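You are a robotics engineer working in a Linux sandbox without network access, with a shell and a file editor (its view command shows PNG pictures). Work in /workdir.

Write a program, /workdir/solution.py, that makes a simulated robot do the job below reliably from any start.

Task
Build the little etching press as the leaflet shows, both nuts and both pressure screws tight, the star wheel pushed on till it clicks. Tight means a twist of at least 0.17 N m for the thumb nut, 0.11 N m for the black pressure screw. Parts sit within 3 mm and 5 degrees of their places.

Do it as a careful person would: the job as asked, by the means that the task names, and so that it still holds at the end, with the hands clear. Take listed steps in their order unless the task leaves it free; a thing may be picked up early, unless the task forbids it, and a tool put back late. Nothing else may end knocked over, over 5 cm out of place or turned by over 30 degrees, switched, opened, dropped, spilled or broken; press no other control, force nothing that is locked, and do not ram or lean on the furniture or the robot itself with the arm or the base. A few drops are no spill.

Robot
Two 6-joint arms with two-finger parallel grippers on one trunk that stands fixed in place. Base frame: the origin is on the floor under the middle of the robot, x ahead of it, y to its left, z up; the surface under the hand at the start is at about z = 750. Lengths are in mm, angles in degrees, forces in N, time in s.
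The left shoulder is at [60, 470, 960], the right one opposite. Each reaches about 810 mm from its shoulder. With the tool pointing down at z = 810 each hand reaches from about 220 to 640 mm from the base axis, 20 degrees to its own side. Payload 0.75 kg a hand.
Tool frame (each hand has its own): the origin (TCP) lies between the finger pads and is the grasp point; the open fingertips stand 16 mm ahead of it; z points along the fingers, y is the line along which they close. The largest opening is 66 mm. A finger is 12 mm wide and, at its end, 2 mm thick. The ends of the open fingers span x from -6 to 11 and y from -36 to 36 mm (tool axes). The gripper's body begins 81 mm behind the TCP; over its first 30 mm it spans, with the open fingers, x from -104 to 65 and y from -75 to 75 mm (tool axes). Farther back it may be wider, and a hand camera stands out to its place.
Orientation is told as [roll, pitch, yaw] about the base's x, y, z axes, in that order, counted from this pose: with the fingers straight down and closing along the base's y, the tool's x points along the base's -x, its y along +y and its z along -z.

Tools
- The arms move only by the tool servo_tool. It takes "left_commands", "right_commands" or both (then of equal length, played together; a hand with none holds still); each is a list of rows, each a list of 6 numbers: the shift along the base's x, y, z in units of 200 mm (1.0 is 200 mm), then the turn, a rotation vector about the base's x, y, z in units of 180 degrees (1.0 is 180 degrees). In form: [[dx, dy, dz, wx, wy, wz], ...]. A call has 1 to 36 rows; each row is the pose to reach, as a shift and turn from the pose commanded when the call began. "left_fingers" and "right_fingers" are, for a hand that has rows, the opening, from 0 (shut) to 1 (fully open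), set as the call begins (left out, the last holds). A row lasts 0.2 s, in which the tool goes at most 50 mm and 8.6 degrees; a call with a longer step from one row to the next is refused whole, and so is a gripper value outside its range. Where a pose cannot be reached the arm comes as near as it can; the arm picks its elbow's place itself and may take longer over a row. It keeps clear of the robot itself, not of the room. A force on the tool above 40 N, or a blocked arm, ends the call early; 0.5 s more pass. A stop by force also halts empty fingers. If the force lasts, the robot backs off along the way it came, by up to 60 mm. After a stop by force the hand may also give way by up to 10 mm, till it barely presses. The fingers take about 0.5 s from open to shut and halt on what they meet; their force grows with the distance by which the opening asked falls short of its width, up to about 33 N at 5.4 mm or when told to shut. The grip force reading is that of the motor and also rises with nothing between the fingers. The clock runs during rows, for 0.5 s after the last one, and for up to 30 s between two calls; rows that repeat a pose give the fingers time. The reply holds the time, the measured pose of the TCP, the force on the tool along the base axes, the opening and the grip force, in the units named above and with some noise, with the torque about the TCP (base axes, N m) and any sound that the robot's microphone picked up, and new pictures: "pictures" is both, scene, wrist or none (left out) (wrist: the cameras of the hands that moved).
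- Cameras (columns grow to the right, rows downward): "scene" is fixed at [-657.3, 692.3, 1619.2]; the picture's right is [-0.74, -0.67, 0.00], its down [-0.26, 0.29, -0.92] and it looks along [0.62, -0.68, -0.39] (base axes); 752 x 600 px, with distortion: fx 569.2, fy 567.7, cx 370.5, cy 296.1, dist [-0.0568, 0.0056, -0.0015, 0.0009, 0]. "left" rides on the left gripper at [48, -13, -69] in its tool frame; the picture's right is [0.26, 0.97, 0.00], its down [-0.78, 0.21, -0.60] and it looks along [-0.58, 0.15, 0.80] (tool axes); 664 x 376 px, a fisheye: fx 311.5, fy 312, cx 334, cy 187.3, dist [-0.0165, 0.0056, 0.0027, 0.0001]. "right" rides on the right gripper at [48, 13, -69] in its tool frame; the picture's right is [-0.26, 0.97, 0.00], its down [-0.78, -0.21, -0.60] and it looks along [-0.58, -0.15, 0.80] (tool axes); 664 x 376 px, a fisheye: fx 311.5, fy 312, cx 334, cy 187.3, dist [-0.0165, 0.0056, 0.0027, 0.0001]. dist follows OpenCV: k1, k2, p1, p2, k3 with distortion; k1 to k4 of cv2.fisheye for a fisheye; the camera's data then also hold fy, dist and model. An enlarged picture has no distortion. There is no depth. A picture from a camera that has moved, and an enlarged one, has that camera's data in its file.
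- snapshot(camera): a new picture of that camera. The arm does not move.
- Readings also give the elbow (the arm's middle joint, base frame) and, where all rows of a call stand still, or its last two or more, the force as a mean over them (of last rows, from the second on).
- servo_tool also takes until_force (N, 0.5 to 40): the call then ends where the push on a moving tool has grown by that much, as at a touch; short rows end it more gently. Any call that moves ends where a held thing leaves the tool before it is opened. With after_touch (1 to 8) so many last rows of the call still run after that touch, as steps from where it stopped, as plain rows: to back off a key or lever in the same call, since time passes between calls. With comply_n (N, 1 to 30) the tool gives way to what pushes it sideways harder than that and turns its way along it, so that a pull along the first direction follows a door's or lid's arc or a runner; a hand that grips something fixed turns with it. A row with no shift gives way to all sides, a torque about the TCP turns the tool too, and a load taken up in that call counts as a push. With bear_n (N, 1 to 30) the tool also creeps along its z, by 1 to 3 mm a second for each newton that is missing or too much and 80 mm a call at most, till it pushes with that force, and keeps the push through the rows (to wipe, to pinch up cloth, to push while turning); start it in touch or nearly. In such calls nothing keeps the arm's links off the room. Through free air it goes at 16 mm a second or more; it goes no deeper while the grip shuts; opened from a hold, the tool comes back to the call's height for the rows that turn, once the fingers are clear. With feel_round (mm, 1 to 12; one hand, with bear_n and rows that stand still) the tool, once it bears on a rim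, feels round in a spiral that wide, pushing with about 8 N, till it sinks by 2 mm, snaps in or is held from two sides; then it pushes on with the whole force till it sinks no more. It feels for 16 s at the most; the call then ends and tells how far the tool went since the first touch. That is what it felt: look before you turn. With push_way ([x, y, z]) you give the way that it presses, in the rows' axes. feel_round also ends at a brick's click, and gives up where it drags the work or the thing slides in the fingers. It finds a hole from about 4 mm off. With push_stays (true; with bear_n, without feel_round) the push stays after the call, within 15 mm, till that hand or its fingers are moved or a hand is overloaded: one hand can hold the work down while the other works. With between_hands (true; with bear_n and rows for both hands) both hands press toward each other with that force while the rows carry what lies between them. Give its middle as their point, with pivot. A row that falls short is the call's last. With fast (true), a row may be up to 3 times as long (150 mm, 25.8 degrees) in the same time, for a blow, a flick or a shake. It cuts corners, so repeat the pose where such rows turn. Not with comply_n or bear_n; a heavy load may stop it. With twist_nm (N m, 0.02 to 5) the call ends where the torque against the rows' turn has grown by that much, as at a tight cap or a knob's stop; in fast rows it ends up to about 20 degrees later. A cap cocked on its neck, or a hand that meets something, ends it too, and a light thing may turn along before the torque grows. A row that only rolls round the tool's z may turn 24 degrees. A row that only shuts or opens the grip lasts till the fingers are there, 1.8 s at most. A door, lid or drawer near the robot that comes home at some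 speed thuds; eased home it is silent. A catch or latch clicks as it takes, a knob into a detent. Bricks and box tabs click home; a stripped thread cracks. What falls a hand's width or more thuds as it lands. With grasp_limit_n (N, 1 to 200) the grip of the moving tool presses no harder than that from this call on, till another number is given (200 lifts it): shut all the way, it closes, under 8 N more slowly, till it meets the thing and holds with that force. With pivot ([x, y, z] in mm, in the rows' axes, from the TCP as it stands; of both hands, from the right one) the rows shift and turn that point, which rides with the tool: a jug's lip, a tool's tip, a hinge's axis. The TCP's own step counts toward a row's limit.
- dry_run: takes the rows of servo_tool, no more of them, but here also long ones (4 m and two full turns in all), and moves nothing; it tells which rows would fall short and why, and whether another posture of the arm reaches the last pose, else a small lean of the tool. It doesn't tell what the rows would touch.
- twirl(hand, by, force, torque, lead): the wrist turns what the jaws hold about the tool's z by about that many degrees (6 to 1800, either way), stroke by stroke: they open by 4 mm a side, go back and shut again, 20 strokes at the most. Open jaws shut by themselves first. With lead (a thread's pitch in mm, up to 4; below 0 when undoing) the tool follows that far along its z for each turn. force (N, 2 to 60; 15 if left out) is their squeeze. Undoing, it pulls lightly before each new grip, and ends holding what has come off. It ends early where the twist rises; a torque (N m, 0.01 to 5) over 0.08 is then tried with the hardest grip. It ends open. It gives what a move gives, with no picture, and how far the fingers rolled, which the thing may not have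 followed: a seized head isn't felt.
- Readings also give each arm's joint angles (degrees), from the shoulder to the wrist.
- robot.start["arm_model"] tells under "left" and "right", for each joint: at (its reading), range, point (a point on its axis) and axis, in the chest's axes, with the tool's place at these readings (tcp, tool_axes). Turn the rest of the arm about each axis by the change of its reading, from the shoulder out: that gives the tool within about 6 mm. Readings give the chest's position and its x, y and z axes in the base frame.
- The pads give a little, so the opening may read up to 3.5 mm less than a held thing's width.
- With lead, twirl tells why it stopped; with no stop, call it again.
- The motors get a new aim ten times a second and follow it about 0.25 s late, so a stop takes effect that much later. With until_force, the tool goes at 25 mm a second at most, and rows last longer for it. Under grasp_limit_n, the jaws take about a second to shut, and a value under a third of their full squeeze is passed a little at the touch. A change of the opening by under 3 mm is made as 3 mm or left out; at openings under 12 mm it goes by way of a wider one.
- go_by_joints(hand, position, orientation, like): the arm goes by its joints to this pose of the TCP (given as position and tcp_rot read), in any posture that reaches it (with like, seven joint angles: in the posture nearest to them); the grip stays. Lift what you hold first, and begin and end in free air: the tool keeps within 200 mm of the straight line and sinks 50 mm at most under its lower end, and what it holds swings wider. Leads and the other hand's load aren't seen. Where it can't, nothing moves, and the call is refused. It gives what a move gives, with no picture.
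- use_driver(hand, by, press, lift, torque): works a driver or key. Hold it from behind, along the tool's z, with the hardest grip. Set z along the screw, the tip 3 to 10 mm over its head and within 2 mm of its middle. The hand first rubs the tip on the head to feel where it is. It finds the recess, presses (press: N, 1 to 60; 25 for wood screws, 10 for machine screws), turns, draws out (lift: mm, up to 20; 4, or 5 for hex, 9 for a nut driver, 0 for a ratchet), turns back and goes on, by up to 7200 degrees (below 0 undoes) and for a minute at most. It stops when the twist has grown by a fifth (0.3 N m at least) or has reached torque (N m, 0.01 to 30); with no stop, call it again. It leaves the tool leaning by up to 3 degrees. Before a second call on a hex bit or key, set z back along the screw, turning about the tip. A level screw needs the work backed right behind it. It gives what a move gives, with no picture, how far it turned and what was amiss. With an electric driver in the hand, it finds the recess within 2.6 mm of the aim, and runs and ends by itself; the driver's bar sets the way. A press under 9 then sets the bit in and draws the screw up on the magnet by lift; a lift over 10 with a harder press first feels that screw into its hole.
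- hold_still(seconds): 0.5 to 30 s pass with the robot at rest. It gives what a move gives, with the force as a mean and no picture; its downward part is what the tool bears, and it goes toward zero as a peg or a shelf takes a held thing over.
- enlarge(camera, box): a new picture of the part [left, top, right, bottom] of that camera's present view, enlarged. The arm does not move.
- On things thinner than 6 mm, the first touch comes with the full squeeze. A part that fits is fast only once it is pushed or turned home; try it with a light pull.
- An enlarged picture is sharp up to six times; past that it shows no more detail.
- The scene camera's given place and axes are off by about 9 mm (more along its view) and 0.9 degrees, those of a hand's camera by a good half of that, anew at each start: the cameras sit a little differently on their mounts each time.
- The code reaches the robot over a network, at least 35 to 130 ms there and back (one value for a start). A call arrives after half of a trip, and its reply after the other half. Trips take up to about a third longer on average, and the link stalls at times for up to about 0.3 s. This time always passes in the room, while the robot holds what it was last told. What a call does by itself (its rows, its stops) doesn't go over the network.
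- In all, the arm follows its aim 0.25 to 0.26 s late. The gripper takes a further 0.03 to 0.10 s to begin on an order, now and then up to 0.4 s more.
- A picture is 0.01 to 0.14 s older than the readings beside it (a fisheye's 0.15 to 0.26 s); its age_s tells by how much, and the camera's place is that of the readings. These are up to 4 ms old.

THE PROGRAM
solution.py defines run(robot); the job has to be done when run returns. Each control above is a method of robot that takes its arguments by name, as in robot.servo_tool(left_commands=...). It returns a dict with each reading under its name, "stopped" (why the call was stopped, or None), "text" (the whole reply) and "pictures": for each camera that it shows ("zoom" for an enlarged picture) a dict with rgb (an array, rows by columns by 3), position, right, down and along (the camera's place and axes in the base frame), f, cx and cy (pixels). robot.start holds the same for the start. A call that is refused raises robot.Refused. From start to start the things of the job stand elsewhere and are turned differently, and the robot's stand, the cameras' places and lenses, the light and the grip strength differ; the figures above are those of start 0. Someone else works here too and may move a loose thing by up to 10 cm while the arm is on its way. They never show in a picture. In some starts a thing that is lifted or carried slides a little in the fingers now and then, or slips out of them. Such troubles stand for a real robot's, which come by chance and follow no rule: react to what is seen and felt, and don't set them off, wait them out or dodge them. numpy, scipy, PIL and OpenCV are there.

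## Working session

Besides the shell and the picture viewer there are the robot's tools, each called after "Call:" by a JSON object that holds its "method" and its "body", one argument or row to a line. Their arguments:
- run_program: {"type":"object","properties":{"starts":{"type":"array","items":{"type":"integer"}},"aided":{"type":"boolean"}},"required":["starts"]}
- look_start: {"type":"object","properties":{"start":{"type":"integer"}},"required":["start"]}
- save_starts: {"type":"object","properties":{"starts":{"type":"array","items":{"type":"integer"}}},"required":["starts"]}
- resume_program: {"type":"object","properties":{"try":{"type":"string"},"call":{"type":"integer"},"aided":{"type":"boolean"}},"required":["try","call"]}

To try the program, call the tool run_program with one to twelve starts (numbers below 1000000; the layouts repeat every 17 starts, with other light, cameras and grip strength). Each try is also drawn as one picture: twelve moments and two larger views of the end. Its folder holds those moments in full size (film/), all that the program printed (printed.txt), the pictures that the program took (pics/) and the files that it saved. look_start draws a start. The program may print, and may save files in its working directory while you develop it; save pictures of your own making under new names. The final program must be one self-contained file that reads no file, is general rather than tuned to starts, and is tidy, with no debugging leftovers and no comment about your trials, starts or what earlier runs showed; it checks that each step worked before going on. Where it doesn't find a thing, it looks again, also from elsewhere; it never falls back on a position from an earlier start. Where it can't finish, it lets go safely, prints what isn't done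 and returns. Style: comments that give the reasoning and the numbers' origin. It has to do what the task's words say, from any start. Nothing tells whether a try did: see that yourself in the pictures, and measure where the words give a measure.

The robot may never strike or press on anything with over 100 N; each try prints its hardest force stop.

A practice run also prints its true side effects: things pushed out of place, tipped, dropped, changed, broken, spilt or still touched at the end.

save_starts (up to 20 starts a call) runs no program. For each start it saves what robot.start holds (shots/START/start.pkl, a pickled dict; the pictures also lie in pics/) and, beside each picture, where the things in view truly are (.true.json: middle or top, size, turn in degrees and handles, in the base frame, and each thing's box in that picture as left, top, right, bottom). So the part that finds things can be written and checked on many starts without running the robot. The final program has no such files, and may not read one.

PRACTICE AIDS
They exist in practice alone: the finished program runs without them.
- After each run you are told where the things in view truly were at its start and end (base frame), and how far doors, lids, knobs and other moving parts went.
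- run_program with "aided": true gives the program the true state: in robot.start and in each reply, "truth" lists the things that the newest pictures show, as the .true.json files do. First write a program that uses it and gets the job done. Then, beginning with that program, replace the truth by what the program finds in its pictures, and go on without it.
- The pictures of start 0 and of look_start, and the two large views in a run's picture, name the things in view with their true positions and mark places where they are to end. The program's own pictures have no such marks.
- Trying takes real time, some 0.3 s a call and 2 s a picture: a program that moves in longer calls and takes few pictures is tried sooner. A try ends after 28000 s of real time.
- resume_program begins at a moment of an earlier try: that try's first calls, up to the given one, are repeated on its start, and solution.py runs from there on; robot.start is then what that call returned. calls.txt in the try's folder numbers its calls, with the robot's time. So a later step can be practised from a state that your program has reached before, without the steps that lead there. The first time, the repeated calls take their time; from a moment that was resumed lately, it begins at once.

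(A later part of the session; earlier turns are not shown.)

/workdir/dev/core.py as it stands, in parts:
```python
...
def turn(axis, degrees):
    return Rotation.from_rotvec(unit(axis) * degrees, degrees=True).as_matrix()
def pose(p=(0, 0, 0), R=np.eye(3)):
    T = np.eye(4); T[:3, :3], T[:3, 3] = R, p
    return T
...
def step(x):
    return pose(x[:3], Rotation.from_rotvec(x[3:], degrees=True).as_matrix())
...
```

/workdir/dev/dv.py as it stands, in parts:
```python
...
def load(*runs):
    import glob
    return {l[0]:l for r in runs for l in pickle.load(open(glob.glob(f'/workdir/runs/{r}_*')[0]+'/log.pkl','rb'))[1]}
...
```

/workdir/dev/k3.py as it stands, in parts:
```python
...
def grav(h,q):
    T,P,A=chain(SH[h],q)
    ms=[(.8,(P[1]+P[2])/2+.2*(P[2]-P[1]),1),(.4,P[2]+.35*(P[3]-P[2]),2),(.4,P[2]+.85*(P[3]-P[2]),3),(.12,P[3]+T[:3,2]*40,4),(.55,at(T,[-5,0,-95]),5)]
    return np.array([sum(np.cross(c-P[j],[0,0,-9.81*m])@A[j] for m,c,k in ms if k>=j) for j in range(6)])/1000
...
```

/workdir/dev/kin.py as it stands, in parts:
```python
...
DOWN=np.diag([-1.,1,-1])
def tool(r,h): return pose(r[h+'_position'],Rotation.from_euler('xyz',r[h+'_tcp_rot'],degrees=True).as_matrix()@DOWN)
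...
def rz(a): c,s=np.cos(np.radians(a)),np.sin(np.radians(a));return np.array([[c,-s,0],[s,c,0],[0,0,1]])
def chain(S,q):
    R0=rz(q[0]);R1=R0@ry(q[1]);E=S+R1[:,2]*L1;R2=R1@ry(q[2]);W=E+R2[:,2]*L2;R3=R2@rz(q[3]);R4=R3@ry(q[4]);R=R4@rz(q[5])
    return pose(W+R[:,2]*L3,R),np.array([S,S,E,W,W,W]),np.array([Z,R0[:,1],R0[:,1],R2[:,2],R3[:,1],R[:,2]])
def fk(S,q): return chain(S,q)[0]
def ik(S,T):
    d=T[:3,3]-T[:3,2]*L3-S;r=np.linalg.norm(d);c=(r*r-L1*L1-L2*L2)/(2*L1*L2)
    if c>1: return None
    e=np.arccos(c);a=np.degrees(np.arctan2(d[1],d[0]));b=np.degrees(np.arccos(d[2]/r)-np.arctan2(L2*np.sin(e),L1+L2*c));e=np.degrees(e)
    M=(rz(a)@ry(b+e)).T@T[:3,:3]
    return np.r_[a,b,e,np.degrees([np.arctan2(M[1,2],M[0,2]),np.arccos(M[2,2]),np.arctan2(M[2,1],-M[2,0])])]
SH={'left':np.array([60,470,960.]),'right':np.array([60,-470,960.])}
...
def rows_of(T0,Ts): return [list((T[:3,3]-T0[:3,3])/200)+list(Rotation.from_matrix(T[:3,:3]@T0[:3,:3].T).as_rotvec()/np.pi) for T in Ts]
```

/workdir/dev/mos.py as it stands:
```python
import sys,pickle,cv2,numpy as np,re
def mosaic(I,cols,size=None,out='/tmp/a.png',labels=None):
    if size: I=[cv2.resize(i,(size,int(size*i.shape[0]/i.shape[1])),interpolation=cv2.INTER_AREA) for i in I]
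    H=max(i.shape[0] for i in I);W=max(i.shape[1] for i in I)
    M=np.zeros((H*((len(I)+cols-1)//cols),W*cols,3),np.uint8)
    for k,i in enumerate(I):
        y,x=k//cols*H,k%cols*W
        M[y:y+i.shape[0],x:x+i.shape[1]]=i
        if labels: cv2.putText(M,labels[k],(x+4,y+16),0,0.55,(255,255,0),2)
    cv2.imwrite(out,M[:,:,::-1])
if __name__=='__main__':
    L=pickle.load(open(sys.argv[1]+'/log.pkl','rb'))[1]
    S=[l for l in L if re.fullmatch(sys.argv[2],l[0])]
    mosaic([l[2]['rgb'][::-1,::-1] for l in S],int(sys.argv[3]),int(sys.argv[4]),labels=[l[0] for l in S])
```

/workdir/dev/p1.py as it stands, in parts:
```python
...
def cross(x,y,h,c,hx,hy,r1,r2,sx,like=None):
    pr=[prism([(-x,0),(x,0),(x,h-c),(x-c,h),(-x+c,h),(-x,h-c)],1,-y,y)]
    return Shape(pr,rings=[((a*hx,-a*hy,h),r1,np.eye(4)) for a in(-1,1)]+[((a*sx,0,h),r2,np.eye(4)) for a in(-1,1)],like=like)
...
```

```bash
cd /workdir/dev
python - <<'E'
from dv import *
from kin import *
J,LOG=pickle.load(open('../runs/010_start7/log.pkl','rb'))
print(LOG[0][3]);print({k:v for k,v in LOG[0][2].items() if k!='rgb'})
for h in SH:
    A=[];B=[]
    for n,hh,z,r in LOG:
        if hh!=h: continue
        T=tool(r,h);q=ik(SH[h],T);_,P,Ax=chain(SH[h],q)
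        tau=np.array([Ax[j]@(np.cross((T[:3,3]-P[j])/1000,r[h+'_wrist_force'])+r[h+'_wrist_torque']) for j in range(6)])
        A.append(tau);B.append(r['cmd']-q)
    A=np.array(A);B=np.array(B)
    for j in range(6):
        c=np.polyfit(A[:,j],B[:,j],1);print(h,j,c,'res %.3f'%(B[:,j]-np.polyval(c,A[:,j])).std(),'sd %.2f'%B[:,j].std(), 'tau sd %.2f'%A[:,j].std())
for s in range(17):
    st=pickle.load(open(f'../shots/{s}/start.pkl','rb'))
    m=st['arm_model']
    if s==0: print(m['left'],st.keys())
    print(s,st['chest position'],st['chest axes'][0],[ (np.array(st[h+'_joint angles'])[[0,1,3,4,5,6]]*([-1,1,1,-1,1,-1] if h=='left' else 1)+[0,11.3,-11.3,0,0,0]-ik(SH[h],tool(st,h))).round(1) for h in SH],st['left_position'],st['right_position'])
E
```

```text
{'stopped': None, 't': 8.9, 'left_position': [398.6, 119.2, 953.3], 'left_tcp_rot': [-7.4, -1.6, -34.2], 'left_wrist_force': [-4.6, 5.2, -1.5], 'left_wrist_torque': [0.08, 0.01, -0.01], 'left_grip_width': 65.9, 'left_grasp_force': 0.0, 'left_joint angles': [43.1, 25.4, 0.0, 75.0, 7.3, 76.9, 7.3], 'left_elbow': [192.9, 345.0, 1204.7], 'right_position': [328.7, -417.5, 1021.3], 'right_tcp_rot': [0.6, 0.5, 0.1], 'right_wrist_force': [3.1, 0.4, 0.2], 'right_wrist_torque': [-0.05, 0.08, -0.06], 'right_grip_width': 65.9, 'right_grasp_force': 0.1, 'right_joint angles': [10.5, -15.3, 0.0, 113.7, 0.7, 81.9, 10.3], 'right_elbow': [39.2, -474.1, 1265.0], "left joints allow a turn about the tool's z of": [180.0, -160.0], 'chest position': [-0.0, 0.1, 959.8], 'chest axes': [[1.0, 0.0, 0.0], [0.0, 1.0, 0.0], [0.0, 0.0, 1.0]], 'cmd': array([-43.77,  37.07,  62.79,  -6.74,  76.87,  -7.54]), 'from': array([-10.49,  -4.11, 102.83,   0.  ,  81.29, -10.49])}
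{'position': array([ 356.1,  143.7, 1022.5]), 'right': array([ 0.33,  0.94, -0.13]), 'down': array([ 0.79, -0.19,  0.59]), 'along': array([ 0.52, -0.3 , -0.8 ]), 'f': 521.1, 'cx': 554.6, 'cy': 385.2, 'age_s': 0.192}
left 0 [-0.07 -0.27] res 0.427 sd 0.43 tau sd 0.65
left 1 [ 0.01 -0.92] res 0.862 sd 0.86 tau sd 0.65
left 2 [-0.08  1.01] res 1.304 sd 1.31 tau sd 1.98
left 3 [3.26 0.54] res 1.639 sd 1.73 tau sd 0.17
left 4 [-0.08 -1.47] res 1.402 sd 1.41 tau sd 1.42
left 5 [-0.41 -0.46] res 1.879 sd 1.88 tau sd 0.07
right 0 [-0.02  0.28] res 0.307 sd 0.31 tau sd 0.50
right 1 [-0.23 -0.98] res 0.779 sd 0.79 tau sd 0.58
right 2 [0.06 0.94] res 1.320 sd 1.32 tau sd 1.53
right 3 [ 0.71 -0.69] res 0.870 sd 0.88 tau sd 0.14
right 4 [-0.19 -1.7 ] res 1.403 sd 1.42 tau sd 1.14
right 5 [-8.6   0.44] res 0.903 sd 1.07 tau sd 0.07
{'at': [61.01, 20.48, 0.0, 63.21, 0.05, 97.53, 60.73], 'range': [[-175.0, 175.0], [-104.0, 70.0], [0.0, 0.0], [2.0, 178.0], [-175.0, 175.0], [-105.0, 126.0], [-175.0, 175.0]], 'point': [[60.0, 470.0, -48.0], [60.0, 470.0, 0.0], [60.0, 470.0, 0.0], [137.9, 329.4, 260.2], [234.2, 155.5, 282.2], [282.4, 68.5, 293.1], [281.3, 70.5, 188.4]], 'axis': [[0.0, 0.0, -1.0], [0.8747, 0.4846, 0.0], [0.0, 0.0, 0.0], [0.8747, 0.4846, 0.0], [-0.4817, 0.8694, -0.1098], [0.8748, 0.4845, -0.0008], [0.0111, -0.0183, 0.9998]], 'slides': [False, False, False, False, False, False, False], 'tcp': [280.3, 72.2, 93.4], 'tool_axes': [[-0.9999, 0.0042, 0.0103], [0.0044, 0.9998, 0.0183], [-0.0103, 0.0183, -0.9998]]} dict_keys(['stopped', 'text', 't', 'left_position', 'left_tcp_rot', 'left_wrist_force', 'left_wrist_torque', 'left_grip_width', 'left_grasp_force', 'left_joint angles', 'left_elbow', 'right_position', 'right_tcp_rot', 'right_wrist_force', 'right_wrist_torque', 'right_grip_width',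 'right_grasp_force', 'right_joint angles', 'right_elbow', 'chest position', 'chest axes', 'pictures', 'arm_model'])
0 [0.2, 0.0, 959.9] [1.0, -0.0004, 0.0] [array([ 0. ,  0.2, -0.2,  0. ,  0.1,  0. ]), array([ 0.1,  0.1, -0.2,  0. ,  0.1, -0. ])] [280.2, 72.2, 1053.5] [340.7, -242.5, 1073.1]
1 [0.0, -0.1, 960.1] [1.0, 0.0, 0.0] [array([-0. ,  0.1, -0.1, -0. ,  0.1,  0.1]), array([ 0. ,  0.1, -0.2,  0.1,  0.1,  0. ])] [376.1, 284.6, 1021.2] [342.4, -81.5, 1022.7]
2 [-0.0, -0.1, 960.0] [1.0, -0.0004, 0.0] [array([ 0. ,  0. , -0.1, -0. ,  0. ,  0.1]), array([ 0. ,  0.2, -0.3,  0.1,  0.2, -0.1])] [350.3, 315.0, 1054.2] [349.4, -39.6, 985.6]
3 [-0.2, -0.1, 960.1] [1.0, 0.0, 0.0] [array([-0. ,  0.2, -0.3, -0. ,  0.1, -0. ]), array([-0. ,  0.1, -0.1,  0. ,  0.1, -0. ])] [338.3, 102.9, 986.6] [384.2, -258.7, 1040.7]
4 [-0.1, -0.0, 959.9] [1.0, 0.0, 0.0] [array([ 0. ,  0.1, -0.1, -0.1,  0. ,  0. ]), array([-0.1,  0.1, -0.1,  0. ,  0. , -0.1])] [348.8, 55.4, 1029.9] [412.7, -381.6, 1022.9]
5 [0.0, 0.2, 959.9] [1.0, -0.0004, 0.0] [array([-0. ,  0.1, -0.2, -0. ,  0.1,  0. ]), array([ 0. ,  0.1, -0.1, -0. ,  0.1, -0.1])] [372.5, 188.7, 1019.4] [341.2, -86.0, 986.8]
6 [-0.1, 0.0, 959.8] [1.0, -0.0004, 0.0] [array([ 0. , -0. ,  0. , -0. , -0.1,  0.1]), array([ 0. ,  0.1, -0.2, -0. ,  0. , -0.1])] [268.3, 109.1, 1075.0] [316.0, -158.4, 1072.3]
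7 [-0.0, 0.1, 959.8] [1.0, -0.0004, 0.0] [array([-0. ,  0.1, -0.2, -0. ,  0.1,  0.1]), array([ 0. ,  0.2, -0.2,  0.1,  0.2, -0.1])] [372.8, 187.3, 1018.1] [313.8, -162.4, 1063.0]
8 [-0.2, 0.2, 959.9] [1.0, 0.0, 0.0] [array([ 0.1,  0.1, -0.2,  0. ,  0.1,  0. ]), array([ 0. ,  0. , -0. ,  0.1, -0. ,  0. ])] [374.4, 343.6, 1062.3] [351.1, -5.9, 984.9]
9 [-0.0, -0.1, 960.0] [1.0, -0.0004, 0.0] [array([-0. ,  0. , -0.1, -0. ,  0. , -0. ]), array([-0. ,  0.2, -0.4,  0.1,  0.2, -0. ])] [320.3, 269.8, 1094.9] [349.9, -28.8, 985.2]
10 [0.1, 0.0, 960.0] [1.0, 0.0, 0.0] [array([-0. ,  0.2, -0.1, -0. ,  0. ,  0.1]), array([-0. ,  0. , -0.1,  0.1,  0.1, -0.1])] [411.1, 293.8, 1059.3] [345.2, -67.0, 985.7]
11 [-0.0, -0.0, 959.9] [1.0, -0.0004, 0.0] [array([ 0. ,  0. , -0.1,  0. ,  0. ,  0. ]), array([-0.1,  0.2, -0.3,  0.1,  0.1, -0.1])] [333.1, 348.5, 1044.7] [286.4, 17.1, 1013.6]
12 [-0.0, -0.0, 960.0] [1.0, 0.0, 0.0] [array([ 0. ,  0.1, -0. , -0. ,  0. ,  0.1]), array([-0.1,  0.1, -0.2,  0.1,  0.1, -0.1])] [386.8, 299.1, 1088.0] [350.8, -3.2, 984.6]
13 [-0.1, 0.1, 960.0] [1.0, 0.0, 0.0] [array([-0. ,  0.1, -0.2, -0. ,  0.1,  0. ]), array([-0. , -0. , -0.1,  0. , -0. , -0. ])] [298.5, 191.3, 1099.8] [277.3, -80.4, 1055.1]
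14 [-0.0, 0.1, 960.1] [1.0, -0.0004, 0.0] [array([ 0. ,  0. ,  0. , -0.1, -0. ,  0. ]), array([ 0. ,  0.2, -0.3, -0. ,  0.2, -0.1])] [346.3, 234.6, 1090.1] [278.5, -75.5, 1066.5]
15 [-0.0, -0.2, 959.9] [1.0, -0.0004, 0.0] [array([ 0. ,  0. ,  0. , -0. ,  0.1,  0. ]), array([-0. ,  0.1, -0.1,  0. , -0. , -0.1])] [317.4, 273.9, 1085.4] [286.6, -25.4, 1055.2]
16 [-0.2, -0.1, 959.8] [1.0, -0.0004, 0.0] [array([ 0. ,  0.1, -0. , -0.1, -0. ,  0.1]), array([ 0.1,  0.1, -0.2,  0. ,  0.1, -0. ])] [375.4, 182.0, 987.6] [307.2, -176.2, 1072.5]
```

```bash
cd /workdir/dev; python - <<'E'
from dv import *
from kin import *
from k3 import grav
from scipy.optimize import least_squares
J,LOG=pickle.load(open('../runs/010_start7/log.pkl','rb'))
print(repr(LOG[0][2]['right'].tolist()),LOG[0][2]['position'].tolist())
for h in SH:
    D=[]
    for n,hh,z,r in LOG:
        if hh!=h: continue
        T=tool(r,h);q=ik(SH[h],T);_,P,Ax=chain(SH[h],q)
        tau=np.array([Ax[j]@(np.cross((T[:3,3]-P[j])/1000,r[h+'_wrist_force'])+r[h+'_wrist_torque']) for j in range(6)])
        D.append((q,tau,fk(SH[h],r['cmd']),grav(h,q),np.sign(r['cmd']-r['from'])))
    def dq(x):
        return np.array([ik(SH[h],pose(C[:3,3]+x[:3],C[:3,:3]@step(np.r_[0,0,0,x[3:6]])[:3,:3]))-q for q,tau,C,g,d in D])
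    tau=np.array([d[1] for d in D]);g=np.array([d[3] for d in D]);dr=np.array([d[4] for d in D])
    for name,f in(('tau',lambda x:x[6:12]*tau),('tau+g',lambda x:x[6:12]*tau+x[12:18]*g),('tau+g+dir',lambda x:x[6:12]*tau+x[12:18]*g+x[18:24]*dr)):
        s=least_squares(lambda x:np.r_[(dq(x)-f(x)).ravel(),x*.001],np.zeros(24))
        print(h,name,s.x.reshape(4,6),(dq(s.x)-f(s.x)).std(0),dq(s.x).std(0))
    if h=='right':
        o=np.c_[dq(s.x),tau,dr];print(o[:16])
E
```

```text
[0.3282, 0.9352, -0.1324] [356.1, 143.7, 1022.5]
left tau [[ 0.77 -1.74  6.31  0.95 -0.86  0.08]
 [ 0.05 -0.16 -0.27  0.62  0.04 -3.57]
 [ 0.    0.    0.    0.    0.    0.  ]
 [ 0.    0.    0.    0.    0.    0.  ]] [0.25 0.66 0.36 0.41 0.23 0.43] [0.25 0.61 0.62 0.43 0.24 0.5 ]
left tau+g [[ 0.31 -1.36  8.42  0.92 -0.87  0.08]
 [ 0.05  0.48 -0.24  0.25  0.04 -4.4 ]
 [ 0.   -0.16 -0.19 -1.25 -0.24 -4.87]
 [ 0.    0.    0.    0.    0.    0.  ]] [0.26 0.6  0.35 0.17 0.2  0.26] [0.26 0.61 0.6  0.31 0.22 0.4 ]
left tau+g+dir [[ 0.19 -1.43  8.98  0.88 -0.87  0.15]
 [-0.    0.02 -0.23 -0.01  0.04 -0.61]
 [ 0.   -0.15 -0.21 -1.    0.07  2.75]
 [ 0.26  0.66  0.04  0.1   0.01  0.3 ]] [0.09 0.19 0.33 0.14 0.21 0.2 ] [0.26 0.61 0.6  0.29 0.21 0.4 ]
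right tau [[ 1.24  0.94  4.32 -0.91 -0.64  0.02]
 [-0.03 -0.48 -0.17  0.38  0.11 -3.11]
 [ 0.    0.    0.    0.    0.    0.  ]
 [ 0.    0.    0.    0.    0.    0.  ]] [0.22 0.62 0.42 0.28 0.33 0.28] [0.22 0.59 0.52 0.28 0.34 0.35]
right tau+g [[ 0.92  0.5   6.77 -0.86 -0.68 -0.03]
 [-0.04 -0.14 -0.21 -0.31  0.05 -3.91]
 [ 0.   -0.12 -0.19 -0.9  -1.08  0.67]
 [ 0.    0.    0.    0.    0.    0.  ]] [0.23 0.64 0.4  0.15 0.25 0.2 ] [0.23 0.6  0.52 0.22 0.29 0.33]
right tau+g+dir [[ 0.38  0.43  7.72 -0.89 -0.71 -0.08]
 [-0.03  0.11  0.02 -0.18  0.02 -1.52]
 [-0.   -0.16 -0.18 -0.62 -0.43  1.74]
 [ 0.23  0.66  0.41  0.08  0.07  0.18]] [0.07 0.18 0.35 0.13 0.23 0.17] [0.24 0.6  0.52 0.2  0.27 0.33]
[[ 0.23 -0.36 -1.26 -0.05  0.37 -0.26 -0.2   0.07  0.3  -0.08  0.28  0.05  1.    1.   -1.   -1.    1.   -1.  ]
 [ 0.22 -2.05  0.24  0.06 -0.34  0.02 -0.24 -0.04 -1.8  -0.14 -1.33 -0.09  1.   -1.    1.    1.   -1.    1.  ]
 [-0.21 -1.68 -0.28  0.33 -0.18 -0.19 -0.75  0.38 -1.35 -0.02 -0.81 -0.06 -1.   -1.    1.    1.   -1.   -1.  ]
 [-0.16 -0.3  -1.22 -0.24  0.39 -0.32  0.21  0.65  1.96  0.06  1.19  0.06 -1.    1.   -1.   -1.    1.   -1.  ]
 [ 0.13 -0.5  -1.09  0.04  0.02 -0.24 -0.23  1.08  2.11 -0.04  1.88  0.06  1.    1.   -1.   -1.    1.   -1.  ]
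 [ 0.18 -1.98 -0.27  0.02 -0.07  0.27  0.19 -0.53 -2.35  0.07 -1.77 -0.05  1.   -1.    1.   -1.   -1.    1.  ]
 [-0.25 -0.87 -0.25 -0.01 -0.32 -0.42 -0.26 -1.09 -1.34 -0.13 -0.79  0.05 -1.    1.   -1.   -1.    1.   -1.  ]
 [-0.33 -0.68 -0.06  0.27 -0.53 -0.08  0.17  0.32 -0.83 -0.02 -0.46 -0.1  -1.   -1.    1.    1.   -1.    1.  ]
 [ 0.28 -0.96 -0.    0.12 -0.43  0.06 -0.51  1.02  2.07 -0.25  1.61 -0.05  1.    1.   -1.   -1.    1.    1.  ]
 [ 0.14 -1.85 -0.4  -0.17  0.01 -0.53  0.47  0.08 -2.12  0.2  -1.86  0.09  1.   -1.    1.   -1.   -1.   -1.  ]
 [-0.1  -0.48 -0.28  0.2  -0.23  0.01  0.12 -0.59 -0.6   0.21 -0.16  0.04 -1.    1.    1.    1.   -1.   -1.  ]
 [-0.21 -1.86  0.12  0.04 -0.36 -0.26 -0.27  0.12 -1.45  0.25 -0.88  0.05 -1.   -1.    1.   -1.   -1.   -1.  ]
 [ 0.33 -0.58 -0.8   0.    0.02  0.71  0.09  0.73  2.19 -0.02  1.42 -0.06  1.    1.   -1.   -1.    1.    1.  ]
 [-0.23 -0.69 -0.08  0.6  -0.04  0.    0.01 -0.81 -0.75  0.34 -0.19  0.01 -1.    1.    1.    1.    1.    1.  ]
 [ 0.3  -1.81 -0.67 -0.2   0.22  0.62 -1.26  0.43 -1.79  0.17 -1.6  -0.05  1.   -1.    1.   -1.   -1.    1.  ]
 [-0.16 -1.55 -0.37  0.31  0.25 -0.12 -0.98  0.08 -1.61  0.34 -1.19  0.04 -1.   -1.    1.    1.    1.   -1.  ]]
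```

```bash
cd /workdir; cat > solution.py <<'E'
import sys,pickle,time;sys.path.insert(0,'/workdir/dev')
from kin import *
def run(robot):
    h='right';S=SH[h];LOG=[];rng=np.random.default_rng(1);t0=time.time()
    st={'q':ik(S,tool(robot.start,h))}
    def play(tag,qs,**k):
        r=robot.servo_tool(right_commands=rows_of(fk(S,st['q']),[fk(S,q) for q in qs]),**k);st['q']=qs[-1].copy()
        LOG.append((tag,st['q'],ik(S,tool(r,h)),r['t'],r[h+'_wrist_force'],r[h+'_wrist_torque']));return LOG[-1][2]
    def line(tag,q1,n): return play(tag,[st['q']+(q1-st['q'])*(i+1)/n for i in range(n)])
    T=pose((430,-160,950),turn(X,35)@rz(-90)@DOWN);q0=ik(S,T);print(q0)
    r=robot.go_by_joints(hand=h,position=list(T[:3,3]),orientation=list(Rotation.from_matrix(T[:3,:3]@DOWN).as_euler('xyz',degrees=True)))
    print(r['text']);st['q']=q0.copy();LOG.append(('gbj',q0,ik(S,tool(r,h)),r['t'],0,0))
    d=np.array([.06,.12,.12,.1,.1,.1])
    line('A',q0+d*12,3)
    for k in list(range(13,22))+list(range(19,0,-1)): play('A',[q0+d*k])
    amp=np.array([.25,.66,.6,.2,.25,.3])
    for mode in range(3):
        for i in range(6):
            q1=q0+rng.normal(size=6)*.7
            if mode==0: qs=[q1+amp*a*(-1)**k for k,a in enumerate(np.linspace(2.2,.6,16))]+[q1]
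            if mode==1: qs=[q1+amp*a*(-1)**k for k,a in enumerate(np.linspace(1.8,.7,12)) for _ in range(2)]+[q1]
            if mode==2: qs=[q1+amp*a*(-1)**k for k,a in enumerate(np.linspace(3.5,.6,30))]+[q1]
            play('B%d'%mode,qs)
    for rep in range(3):
        line('Cup',ik(S,pose(T[:3,3]+[0,0,25],T[:3,:3])),4)
        n=(1,3,8)[rep]
        for z in range(20,-21,-5): line('C%d'%rep,ik(S,pose(T[:3,3]+[0,0,z],T[:3,:3])),n)
    for i in range(3):
        r=robot.hold_still(seconds=3);LOG.append(('hold',st['q'],ik(S,tool(r,h)),r['t'],0,0))
    pickle.dump(LOG,open('log.pkl','wb'));print(time.time()-t0)
E
```

```text
(no output)
```

Call:
{"method": "run_program", "body": {
  "starts": [0,5]
}}

```text
start 0: the program crashed; ended at 83 s after 43 calls; force stops 0; side effects: none; picture: runs/011_start0/film.png
truly, at the start (base frame, mm): short bearing block middle [449.0, 49.0, 766.0], turned -59.0 degrees; tall bearing block middle [352.0, 3.0, 773.0], turned 55.0 degrees; guide roller middle [480.0, 190.0, 775.0], turned -90.0 degrees; short bearing block middle [378.0, 246.0, 766.0], turned 168.0 degrees; tall bearing block middle [437.0, -532.0, 763.0], turned 170.0 degrees; guide roller middle [480.0, 255.0, 775.0], turned -90.0 degrees; lower roller middle [485.0, 100.0, 782.0], turned -90.0 degrees; long-shafted roller middle [484.0, -300.0, 782.0], turned -90.0 degrees; little press bed middle [610.0, 180.0, 773.0], turned -90.0 degrees; felt pad middle [385.0, -100.0, 772.0], turned -90.0 degrees; crosshead middle [500.0, -395.0, 773.0], turned -90.0 degrees; thumb nut middle [363.0, -420.0, 767.0], turned 47.0 degrees; thumb nut middle [365.0, -319.0, 767.0], turned 104.0 degrees; black pressure screw middle [417.0, -415.0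, 774.0], turned 58.0 degrees; black pressure screw middle [594.0, -508.0, 774.0], turned 44.0 degrees; little star wheel middle [612.0, -345.0, 778.0], turned -90.0 degrees
truly, at the end (base frame, mm): short bearing block middle [449.0, 49.0, 766.0], turned -59.0 degrees; tall bearing block middle [352.0, 3.0, 773.0], turned 55.0 degrees; guide roller middle [480.0, 190.0, 775.0], turned -90.0 degrees; short bearing block middle [378.0, 246.0, 766.0], turned 168.0 degrees; tall bearing block middle [437.0, -532.0, 763.0], turned 170.0 degrees; guide roller middle [480.0, 255.0, 775.0], turned -90.0 degrees; lower roller middle [485.0, 100.0, 782.0], turned -90.0 degrees; long-shafted roller middle [484.0, -300.0, 782.0], turned -90.0 degrees; little press bed middle [610.0, 180.0, 773.0], turned -90.0 degrees; felt pad middle [385.0, -100.0, 772.0], turned -90.0 degrees; crosshead middle [500.0, -395.0, 773.0], turned -90.0 degrees; thumb nut middle [363.0, -420.0, 767.0], turned 47.0 degrees; thumb nut middle [365.0, -319.0, 767.0], turned 104.0 degrees; black pressure screw middle [417.0, -415.0, 774.0], turned 58.0 degrees; black pressure screw middle [594.0, -508.0, 774.0], turned 44.0 degrees; little star wheel middle [612.0, -345.0, 778.0], turned -90.0 degrees
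[27.84577287 27.72065689 85.28391479 37.99273761 55.47708348 98.94011167]
t: 1.6
left_position: [280.4, 71.9, 1053.5]
left_tcp_rot: [0.9, 0.5, -0.2]
left_wrist_force: [0.7, -2.7, 1.0]
left_wrist_torque: [0.05, 0.01, 0.03]
left_grip_width: 65.9
left_grasp_force: 0.2
left_joint angles: [61.0, 20.5, 0.0, 63.2, 0.1, 97.4, 60.7]
left_elbow: [138.0, 328.9, 1220.0]
right_position: [428.4, -160.5, 946.1]
right_tcp_rot: [0.1, 34.2, -89.0]
right_wrist_force: [0.4, 0.1, 1.7]
right_wrist_torque: [-0.08, -0.05, 0.12]
right_grip_width: 65.9
right_grasp_force: 0.0
right_joint angles: [28.1, 16.8, 0.0, 96.6, 37.3, 55.6, 98.5]
right_elbow: [186.9, -402.0, 1229.8]
chest position: [0.2, 0.0, 959.9]
chest axes: [[1.0, 0.0, 0.0], [0.0, 1.0, 0.0], [0.0, 0.0, 1.0]]
Traceback (most recent call last):
  File "solution.py", line 23, in run
    play('B%d'%mode,qs)
    ~~~~^^^^^^^^^^^^^^^
  File "solution.py", line 7, in play
    r=robot.servo_tool(right_commands=rows_of(fk(S,st['q']),[fk(S,q) for q in qs]),**k);st['q']=qs[-1].copy()
Refused: row 2 steps farther than a row can; nothing moved

start 5: the program crashed; ended at 84 s after 43 calls; force stops 0; side effects: none; picture: runs/011_start5/film.png
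truly, at the start (base frame, mm): short bearing block middle [343.0, 143.0, 766.0], turned -9.0 degrees; tall bearing block middle [365.0, -444.0, 759.0], turned 39.0 degrees; guide roller middle [480.0, 290.0, 775.0], turned -90.0 degrees; short bearing block middle [371.0, 341.0, 766.0], turned -78.0 degrees; tall bearing block middle [469.0, -155.0, 773.0], turned 23.0 degrees; guide roller middle [480.0, 355.0, 775.0], turned -90.0 degrees; lower roller middle [485.0, 200.0, 782.0], turned -90.0 degrees; long-shafted roller middle [484.0, -200.0, 782.0], turned -90.0 degrees; little press bed middle [610.0, 280.0, 773.0], turned -90.0 degrees; felt pad middle [385.0, 0.0, 772.0], turned -90.0 degrees; crosshead middle [500.0, -295.0, 773.0], turned -90.0 degrees; thumb nut middle [458.0, -397.0, 767.0], turned 167.0 degrees; thumb nut middle [441.0, -110.0, 767.0], turned 156.0 degrees; black pressure screw middle [625.0, -423.0, 774.0], turned -124.0 degrees; black pressure screw middle [575.0, -150.0, 774.0], turned -91.0 degrees; little star wheel middle [632.0, -332.0, 778.0], turned -178.0 degrees
truly, at the end (base frame, mm): short bearing block middle [343.0, 143.0, 766.0], turned -9.0 degrees; tall bearing block middle [365.0, -444.0, 759.0], turned 39.0 degrees; guide roller middle [480.0, 290.0, 775.0], turned -90.0 degrees; short bearing block middle [371.0, 341.0, 766.0], turned -78.0 degrees; tall bearing block middle [469.0, -155.0, 773.0], turned 23.0 degrees; guide roller middle [480.0, 355.0, 775.0], turned -90.0 degrees; lower roller middle [485.0, 200.0, 782.0], turned -90.0 degrees; long-shafted roller middle [484.0, -200.0, 782.0], turned -90.0 degrees; little press bed middle [610.0, 280.0, 773.0], turned -90.0 degrees; felt pad middle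 [385.0, 0.0, 772.0], turned -90.0 degrees; crosshead middle [500.0, -295.0, 773.0], turned -90.0 degrees; thumb nut middle [458.0, -397.0, 767.0], turned 167.0 degrees; thumb nut middle [441.0, -110.0, 767.0], turned 156.0 degrees; black pressure screw middle [625.0, -423.0, 774.0], turned -124.0 degrees; black pressure screw middle [575.0, -150.0, 774.0], turned -91.0 degrees; little star wheel middle [632.0, -332.0, 778.0], turned -178.0 degrees
[27.84577287 27.72065689 85.28391479 37.99273761 55.47708348 98.94011167]
t: 1.5
left_position: [371.9, 189.2, 1019.7]
left_tcp_rot: [0.9, 1.1, -0.2]
left_wrist_force: [-2.9, 1.8, -1.8]
left_wrist_torque: [0.0, -0.08, 0.01]
left_grip_width: 65.9
left_grasp_force: 0.0
left_joint angles: [42.0, 13.0, 0.0, 80.7, 0.1, 87.8, 41.7]
left_elbow: [153.0, 386.2, 1239.1]
right_position: [427.8, -160.0, 934.9]
right_tcp_rot: [-1.6, 33.7, -89.9]
right_wrist_force: [6.0, 2.5, -1.2]
right_wrist_torque: [-0.02, -0.04, 0.1]
right_grip_width: 65.9
right_grasp_force: 0.0
right_joint angles: [28.1, 18.3, 0.0, 96.4, 37.4, 55.9, 98.6]
right_elbow: [193.0, -399.1, 1226.1]
chest position: [0.0, 0.2, 959.9]
chest axes: [[1.0, 0.0, 0.0], [0.0, 1.0, 0.0], [0.0, 0.0, 1.0]]
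Traceback (most recent call last):
  File "solution.py", line 23, in run
    play('B%d'%mode,qs)
    ~~~~^^^^^^^^^^^^^^^
  File "solution.py", line 7, in play
    r=robot.servo_tool(right_commands=rows_of(fk(S,st['q']),[fk(S,q) for q in qs]),**k);st['q']=qs[-1].copy()
Refused: row 2 steps farther than a row can; nothing moved
```

```bash
ls -la --time-style=full-iso /workdir/runs/01[12]*/ | head -40
```

```text
/workdir/runs/011_start0/:
total 1140
drwxr-xr-x  4 agent agent    4096 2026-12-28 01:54:54.687790445 +0000 .
drwxr-xr-x 13 agent agent    4096 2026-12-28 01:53:36.043787128 +0000 ..
-rw-r--r--  1 agent agent     865 1970-01-01 00:00:00.000000000 +0000 calls.txt
drwxr-xr-x  2 agent agent    4096 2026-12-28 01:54:54.679790445 +0000 film
-rw-r--r--  1 agent agent 1138686 1970-01-01 00:00:00.000000000 +0000 film.png
drwxr-xr-x  2 agent agent    4096 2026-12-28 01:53:36.357904973 +0000 pics
-rw-r--r--  1 agent agent    1491 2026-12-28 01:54:46.981601977 +0000 printed.txt
-rw-r--r--  1 agent agent    1836 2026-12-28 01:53:36.049908343 +0000 solution.py

/workdir/runs/011_start5/:
total 1128
drwxr-xr-x  4 agent agent    4096 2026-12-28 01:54:53.803790408 +0000 .
drwxr-xr-x 13 agent agent    4096 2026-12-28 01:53:36.043787128 +0000 ..
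-rw-r--r--  1 agent agent     865 1970-01-01 00:00:00.000000000 +0000 calls.txt
drwxr-xr-x  2 agent agent    4096 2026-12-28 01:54:53.791790407 +0000 film
-rw-r--r--  1 agent agent 1124806 1970-01-01 00:00:00.000000000 +0000 film.png
drwxr-xr-x  2 agent agent    4096 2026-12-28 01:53:36.318675315 +0000 pics
-rw-r--r--  1 agent agent    1494 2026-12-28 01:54:46.368517839 +0000 printed.txt
-rw-r--r--  1 agent agent    1836 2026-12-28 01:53:35.715267204 +0000 solution.py
```

```bash
cd /workdir; sed -i "s/np.linspace(3.5,.6,30)/np.linspace(1.8,.5,30)/; s/print(r\['text'\]);//; s/;print(q0)//" solution.py
```

```text
(no output)
```

Call:
{"method": "run_program", "body": {
  "starts": [0,5,7]
}}

```text
start 0: the program ran to its end; ended at 177 s after 81 calls; force stops 0; side effects: none; picture: runs/012_start0/film.png
truly, at the start (base frame, mm): short bearing block middle [449.0, 49.0, 766.0], turned -59.0 degrees; tall bearing block middle [352.0, 3.0, 773.0], turned 55.0 degrees; guide roller middle [480.0, 190.0, 775.0], turned -90.0 degrees; short bearing block middle [378.0, 246.0, 766.0], turned 168.0 degrees; tall bearing block middle [437.0, -532.0, 763.0], turned 170.0 degrees; guide roller middle [480.0, 255.0, 775.0], turned -90.0 degrees; lower roller middle [485.0, 100.0, 782.0], turned -90.0 degrees; long-shafted roller middle [484.0, -300.0, 782.0], turned -90.0 degrees; little press bed middle [610.0, 180.0, 773.0], turned -90.0 degrees; felt pad middle [385.0, -100.0, 772.0], turned -90.0 degrees; crosshead middle [500.0, -395.0, 773.0], turned -90.0 degrees; thumb nut middle [363.0, -420.0, 767.0], turned 47.0 degrees; thumb nut middle [365.0, -319.0, 767.0], turned 104.0 degrees; black pressure screw middle [417.0, -415.0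, 774.0], turned 58.0 degrees; black pressure screw middle [594.0, -508.0, 774.0], turned 44.0 degrees; little star wheel middle [612.0, -345.0, 778.0], turned -90.0 degrees
truly, at the end (base frame, mm): short bearing block middle [449.0, 49.0, 766.0], turned -59.0 degrees; tall bearing block middle [352.0, 3.0, 773.0], turned 55.0 degrees; guide roller middle [480.0, 190.0, 775.0], turned -90.0 degrees; short bearing block middle [378.0, 246.0, 766.0], turned 168.0 degrees; tall bearing block middle [437.0, -532.0, 763.0], turned 170.0 degrees; guide roller middle [480.0, 255.0, 775.0], turned -90.0 degrees; lower roller middle [485.0, 100.0, 782.0], turned -90.0 degrees; long-shafted roller middle [484.0, -300.0, 782.0], turned -90.0 degrees; little press bed middle [610.0, 180.0, 773.0], turned -90.0 degrees; felt pad middle [385.0, -100.0, 772.0], turned -90.0 degrees; crosshead middle [500.0, -395.0, 773.0], turned -90.0 degrees; thumb nut middle [363.0, -420.0, 767.0], turned 47.0 degrees; thumb nut middle [365.0, -319.0, 767.0], turned 104.0 degrees; black pressure screw middle [417.0, -415.0, 774.0], turned 58.0 degrees; black pressure screw middle [594.0, -508.0, 774.0], turned 44.0 degrees; little star wheel middle [612.0, -345.0, 778.0], turned -90.0 degrees
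140.31807804107666

start 5: the program ran to its end; ended at 178 s after 81 calls; force stops 0; side effects: none; picture: runs/012_start5/film.png
truly, at the start (base frame, mm): short bearing block middle [343.0, 143.0, 766.0], turned -9.0 degrees; tall bearing block middle [365.0, -444.0, 759.0], turned 39.0 degrees; guide roller middle [480.0, 290.0, 775.0], turned -90.0 degrees; short bearing block middle [371.0, 341.0, 766.0], turned -78.0 degrees; tall bearing block middle [469.0, -155.0, 773.0], turned 23.0 degrees; guide roller middle [480.0, 355.0, 775.0], turned -90.0 degrees; lower roller middle [485.0, 200.0, 782.0], turned -90.0 degrees; long-shafted roller middle [484.0, -200.0, 782.0], turned -90.0 degrees; little press bed middle [610.0, 280.0, 773.0], turned -90.0 degrees; felt pad middle [385.0, 0.0, 772.0], turned -90.0 degrees; crosshead middle [500.0, -295.0, 773.0], turned -90.0 degrees; thumb nut middle [458.0, -397.0, 767.0], turned 167.0 degrees; thumb nut middle [441.0, -110.0, 767.0], turned 156.0 degrees; black pressure screw middle [625.0, -423.0, 774.0], turned -124.0 degrees; black pressure screw middle [575.0, -150.0, 774.0], turned -91.0 degrees; little star wheel middle [632.0, -332.0, 778.0], turned -178.0 degrees
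truly, at the end (base frame, mm): short bearing block middle [343.0, 143.0, 766.0], turned -9.0 degrees; tall bearing block middle [365.0, -444.0, 759.0], turned 39.0 degrees; guide roller middle [480.0, 290.0, 775.0], turned -90.0 degrees; short bearing block middle [371.0, 341.0, 766.0], turned -78.0 degrees; tall bearing block middle [469.0, -155.0, 773.0], turned 23.0 degrees; guide roller middle [480.0, 355.0, 775.0], turned -90.0 degrees; lower roller middle [485.0, 200.0, 782.0], turned -90.0 degrees; long-shafted roller middle [484.0, -200.0, 782.0], turned -90.0 degrees; little press bed middle [610.0, 280.0, 773.0], turned -90.0 degrees; felt pad middle [385.0, 0.0, 772.0], turned -90.0 degrees; crosshead middle [500.0, -295.0, 773.0], turned -90.0 degrees; thumb nut middle [458.0, -397.0, 767.0], turned 167.0 degrees; thumb nut middle [441.0, -110.0, 767.0], turned 156.0 degrees; black pressure screw middle [625.0, -423.0, 774.0], turned -124.0 degrees; black pressure screw middle [575.0, -150.0, 774.0], turned -91.0 degrees; little star wheel middle [632.0, -332.0, 778.0], turned -178.0 degrees
138.40581130981445

start 7: the program ran to its end; ended at 181 s after 81 calls; force stops 0; side effects: none; picture: runs/012_start7/film.png
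truly, at the start (base frame, mm): short bearing block middle [351.0, 79.0, 766.0], turned 121.0 degrees; tall bearing block middle [328.0, -115.0, 773.0], turned 153.0 degrees; guide roller middle [380.0, 290.0, 775.0], turned -90.0 degrees; short bearing block middle [452.0, 241.0, 766.0], turned -20.0 degrees; tall bearing block middle [413.0, -409.0, 773.0], turned -33.0 degrees; guide roller middle [380.0, 355.0, 775.0], turned -90.0 degrees; lower roller middle [385.0, 200.0, 782.0], turned -90.0 degrees; long-shafted roller middle [384.0, -200.0, 782.0], turned -90.0 degrees; little press bed middle [510.0, 280.0, 773.0], turned -90.0 degrees; felt pad middle [285.0, 0.0, 772.0], turned -90.0 degrees; crosshead middle [400.0, -295.0, 773.0], turned -90.0 degrees; thumb nut middle [522.0, -430.0, 759.0], turned 13.0 degrees; thumb nut middle [326.0, -365.0, 767.0], turned 139.0 degrees; black pressure screw middle [229.0, -479.0, 764.0], turned 84.0 degrees; black pressure screw middle [486.0, -349.0, 774.0], turned -50.0 degrees; little star wheel middle [512.0, -245.0, 778.0], turned -90.0 degrees
truly, at the end (base frame, mm): short bearing block middle [351.0, 79.0, 766.0], turned 121.0 degrees; tall bearing block middle [328.0, -115.0, 773.0], turned 153.0 degrees; guide roller middle [380.0, 290.0, 775.0], turned -90.0 degrees; short bearing block middle [452.0, 241.0, 766.0], turned -20.0 degrees; tall bearing block middle [413.0, -409.0, 773.0], turned -33.0 degrees; guide roller middle [380.0, 355.0, 775.0], turned -90.0 degrees; lower roller middle [385.0, 200.0, 782.0], turned -90.0 degrees; long-shafted roller middle [384.0, -200.0, 782.0], turned -90.0 degrees; little press bed middle [510.0, 280.0, 773.0], turned -90.0 degrees; felt pad middle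 [285.0, 0.0, 772.0], turned -90.0 degrees; crosshead middle [400.0, -295.0, 773.0], turned -90.0 degrees; thumb nut middle [522.0, -430.0, 759.0], turned 13.0 degrees; thumb nut middle [326.0, -365.0, 767.0], turned 139.0 degrees; black pressure screw middle [229.0, -479.0, 764.0], turned 84.0 degrees; black pressure screw middle [486.0, -349.0, 774.0], turned -50.0 degrees; little star wheel middle [512.0, -245.0, 778.0], turned -90.0 degrees
146.84409070014954
```

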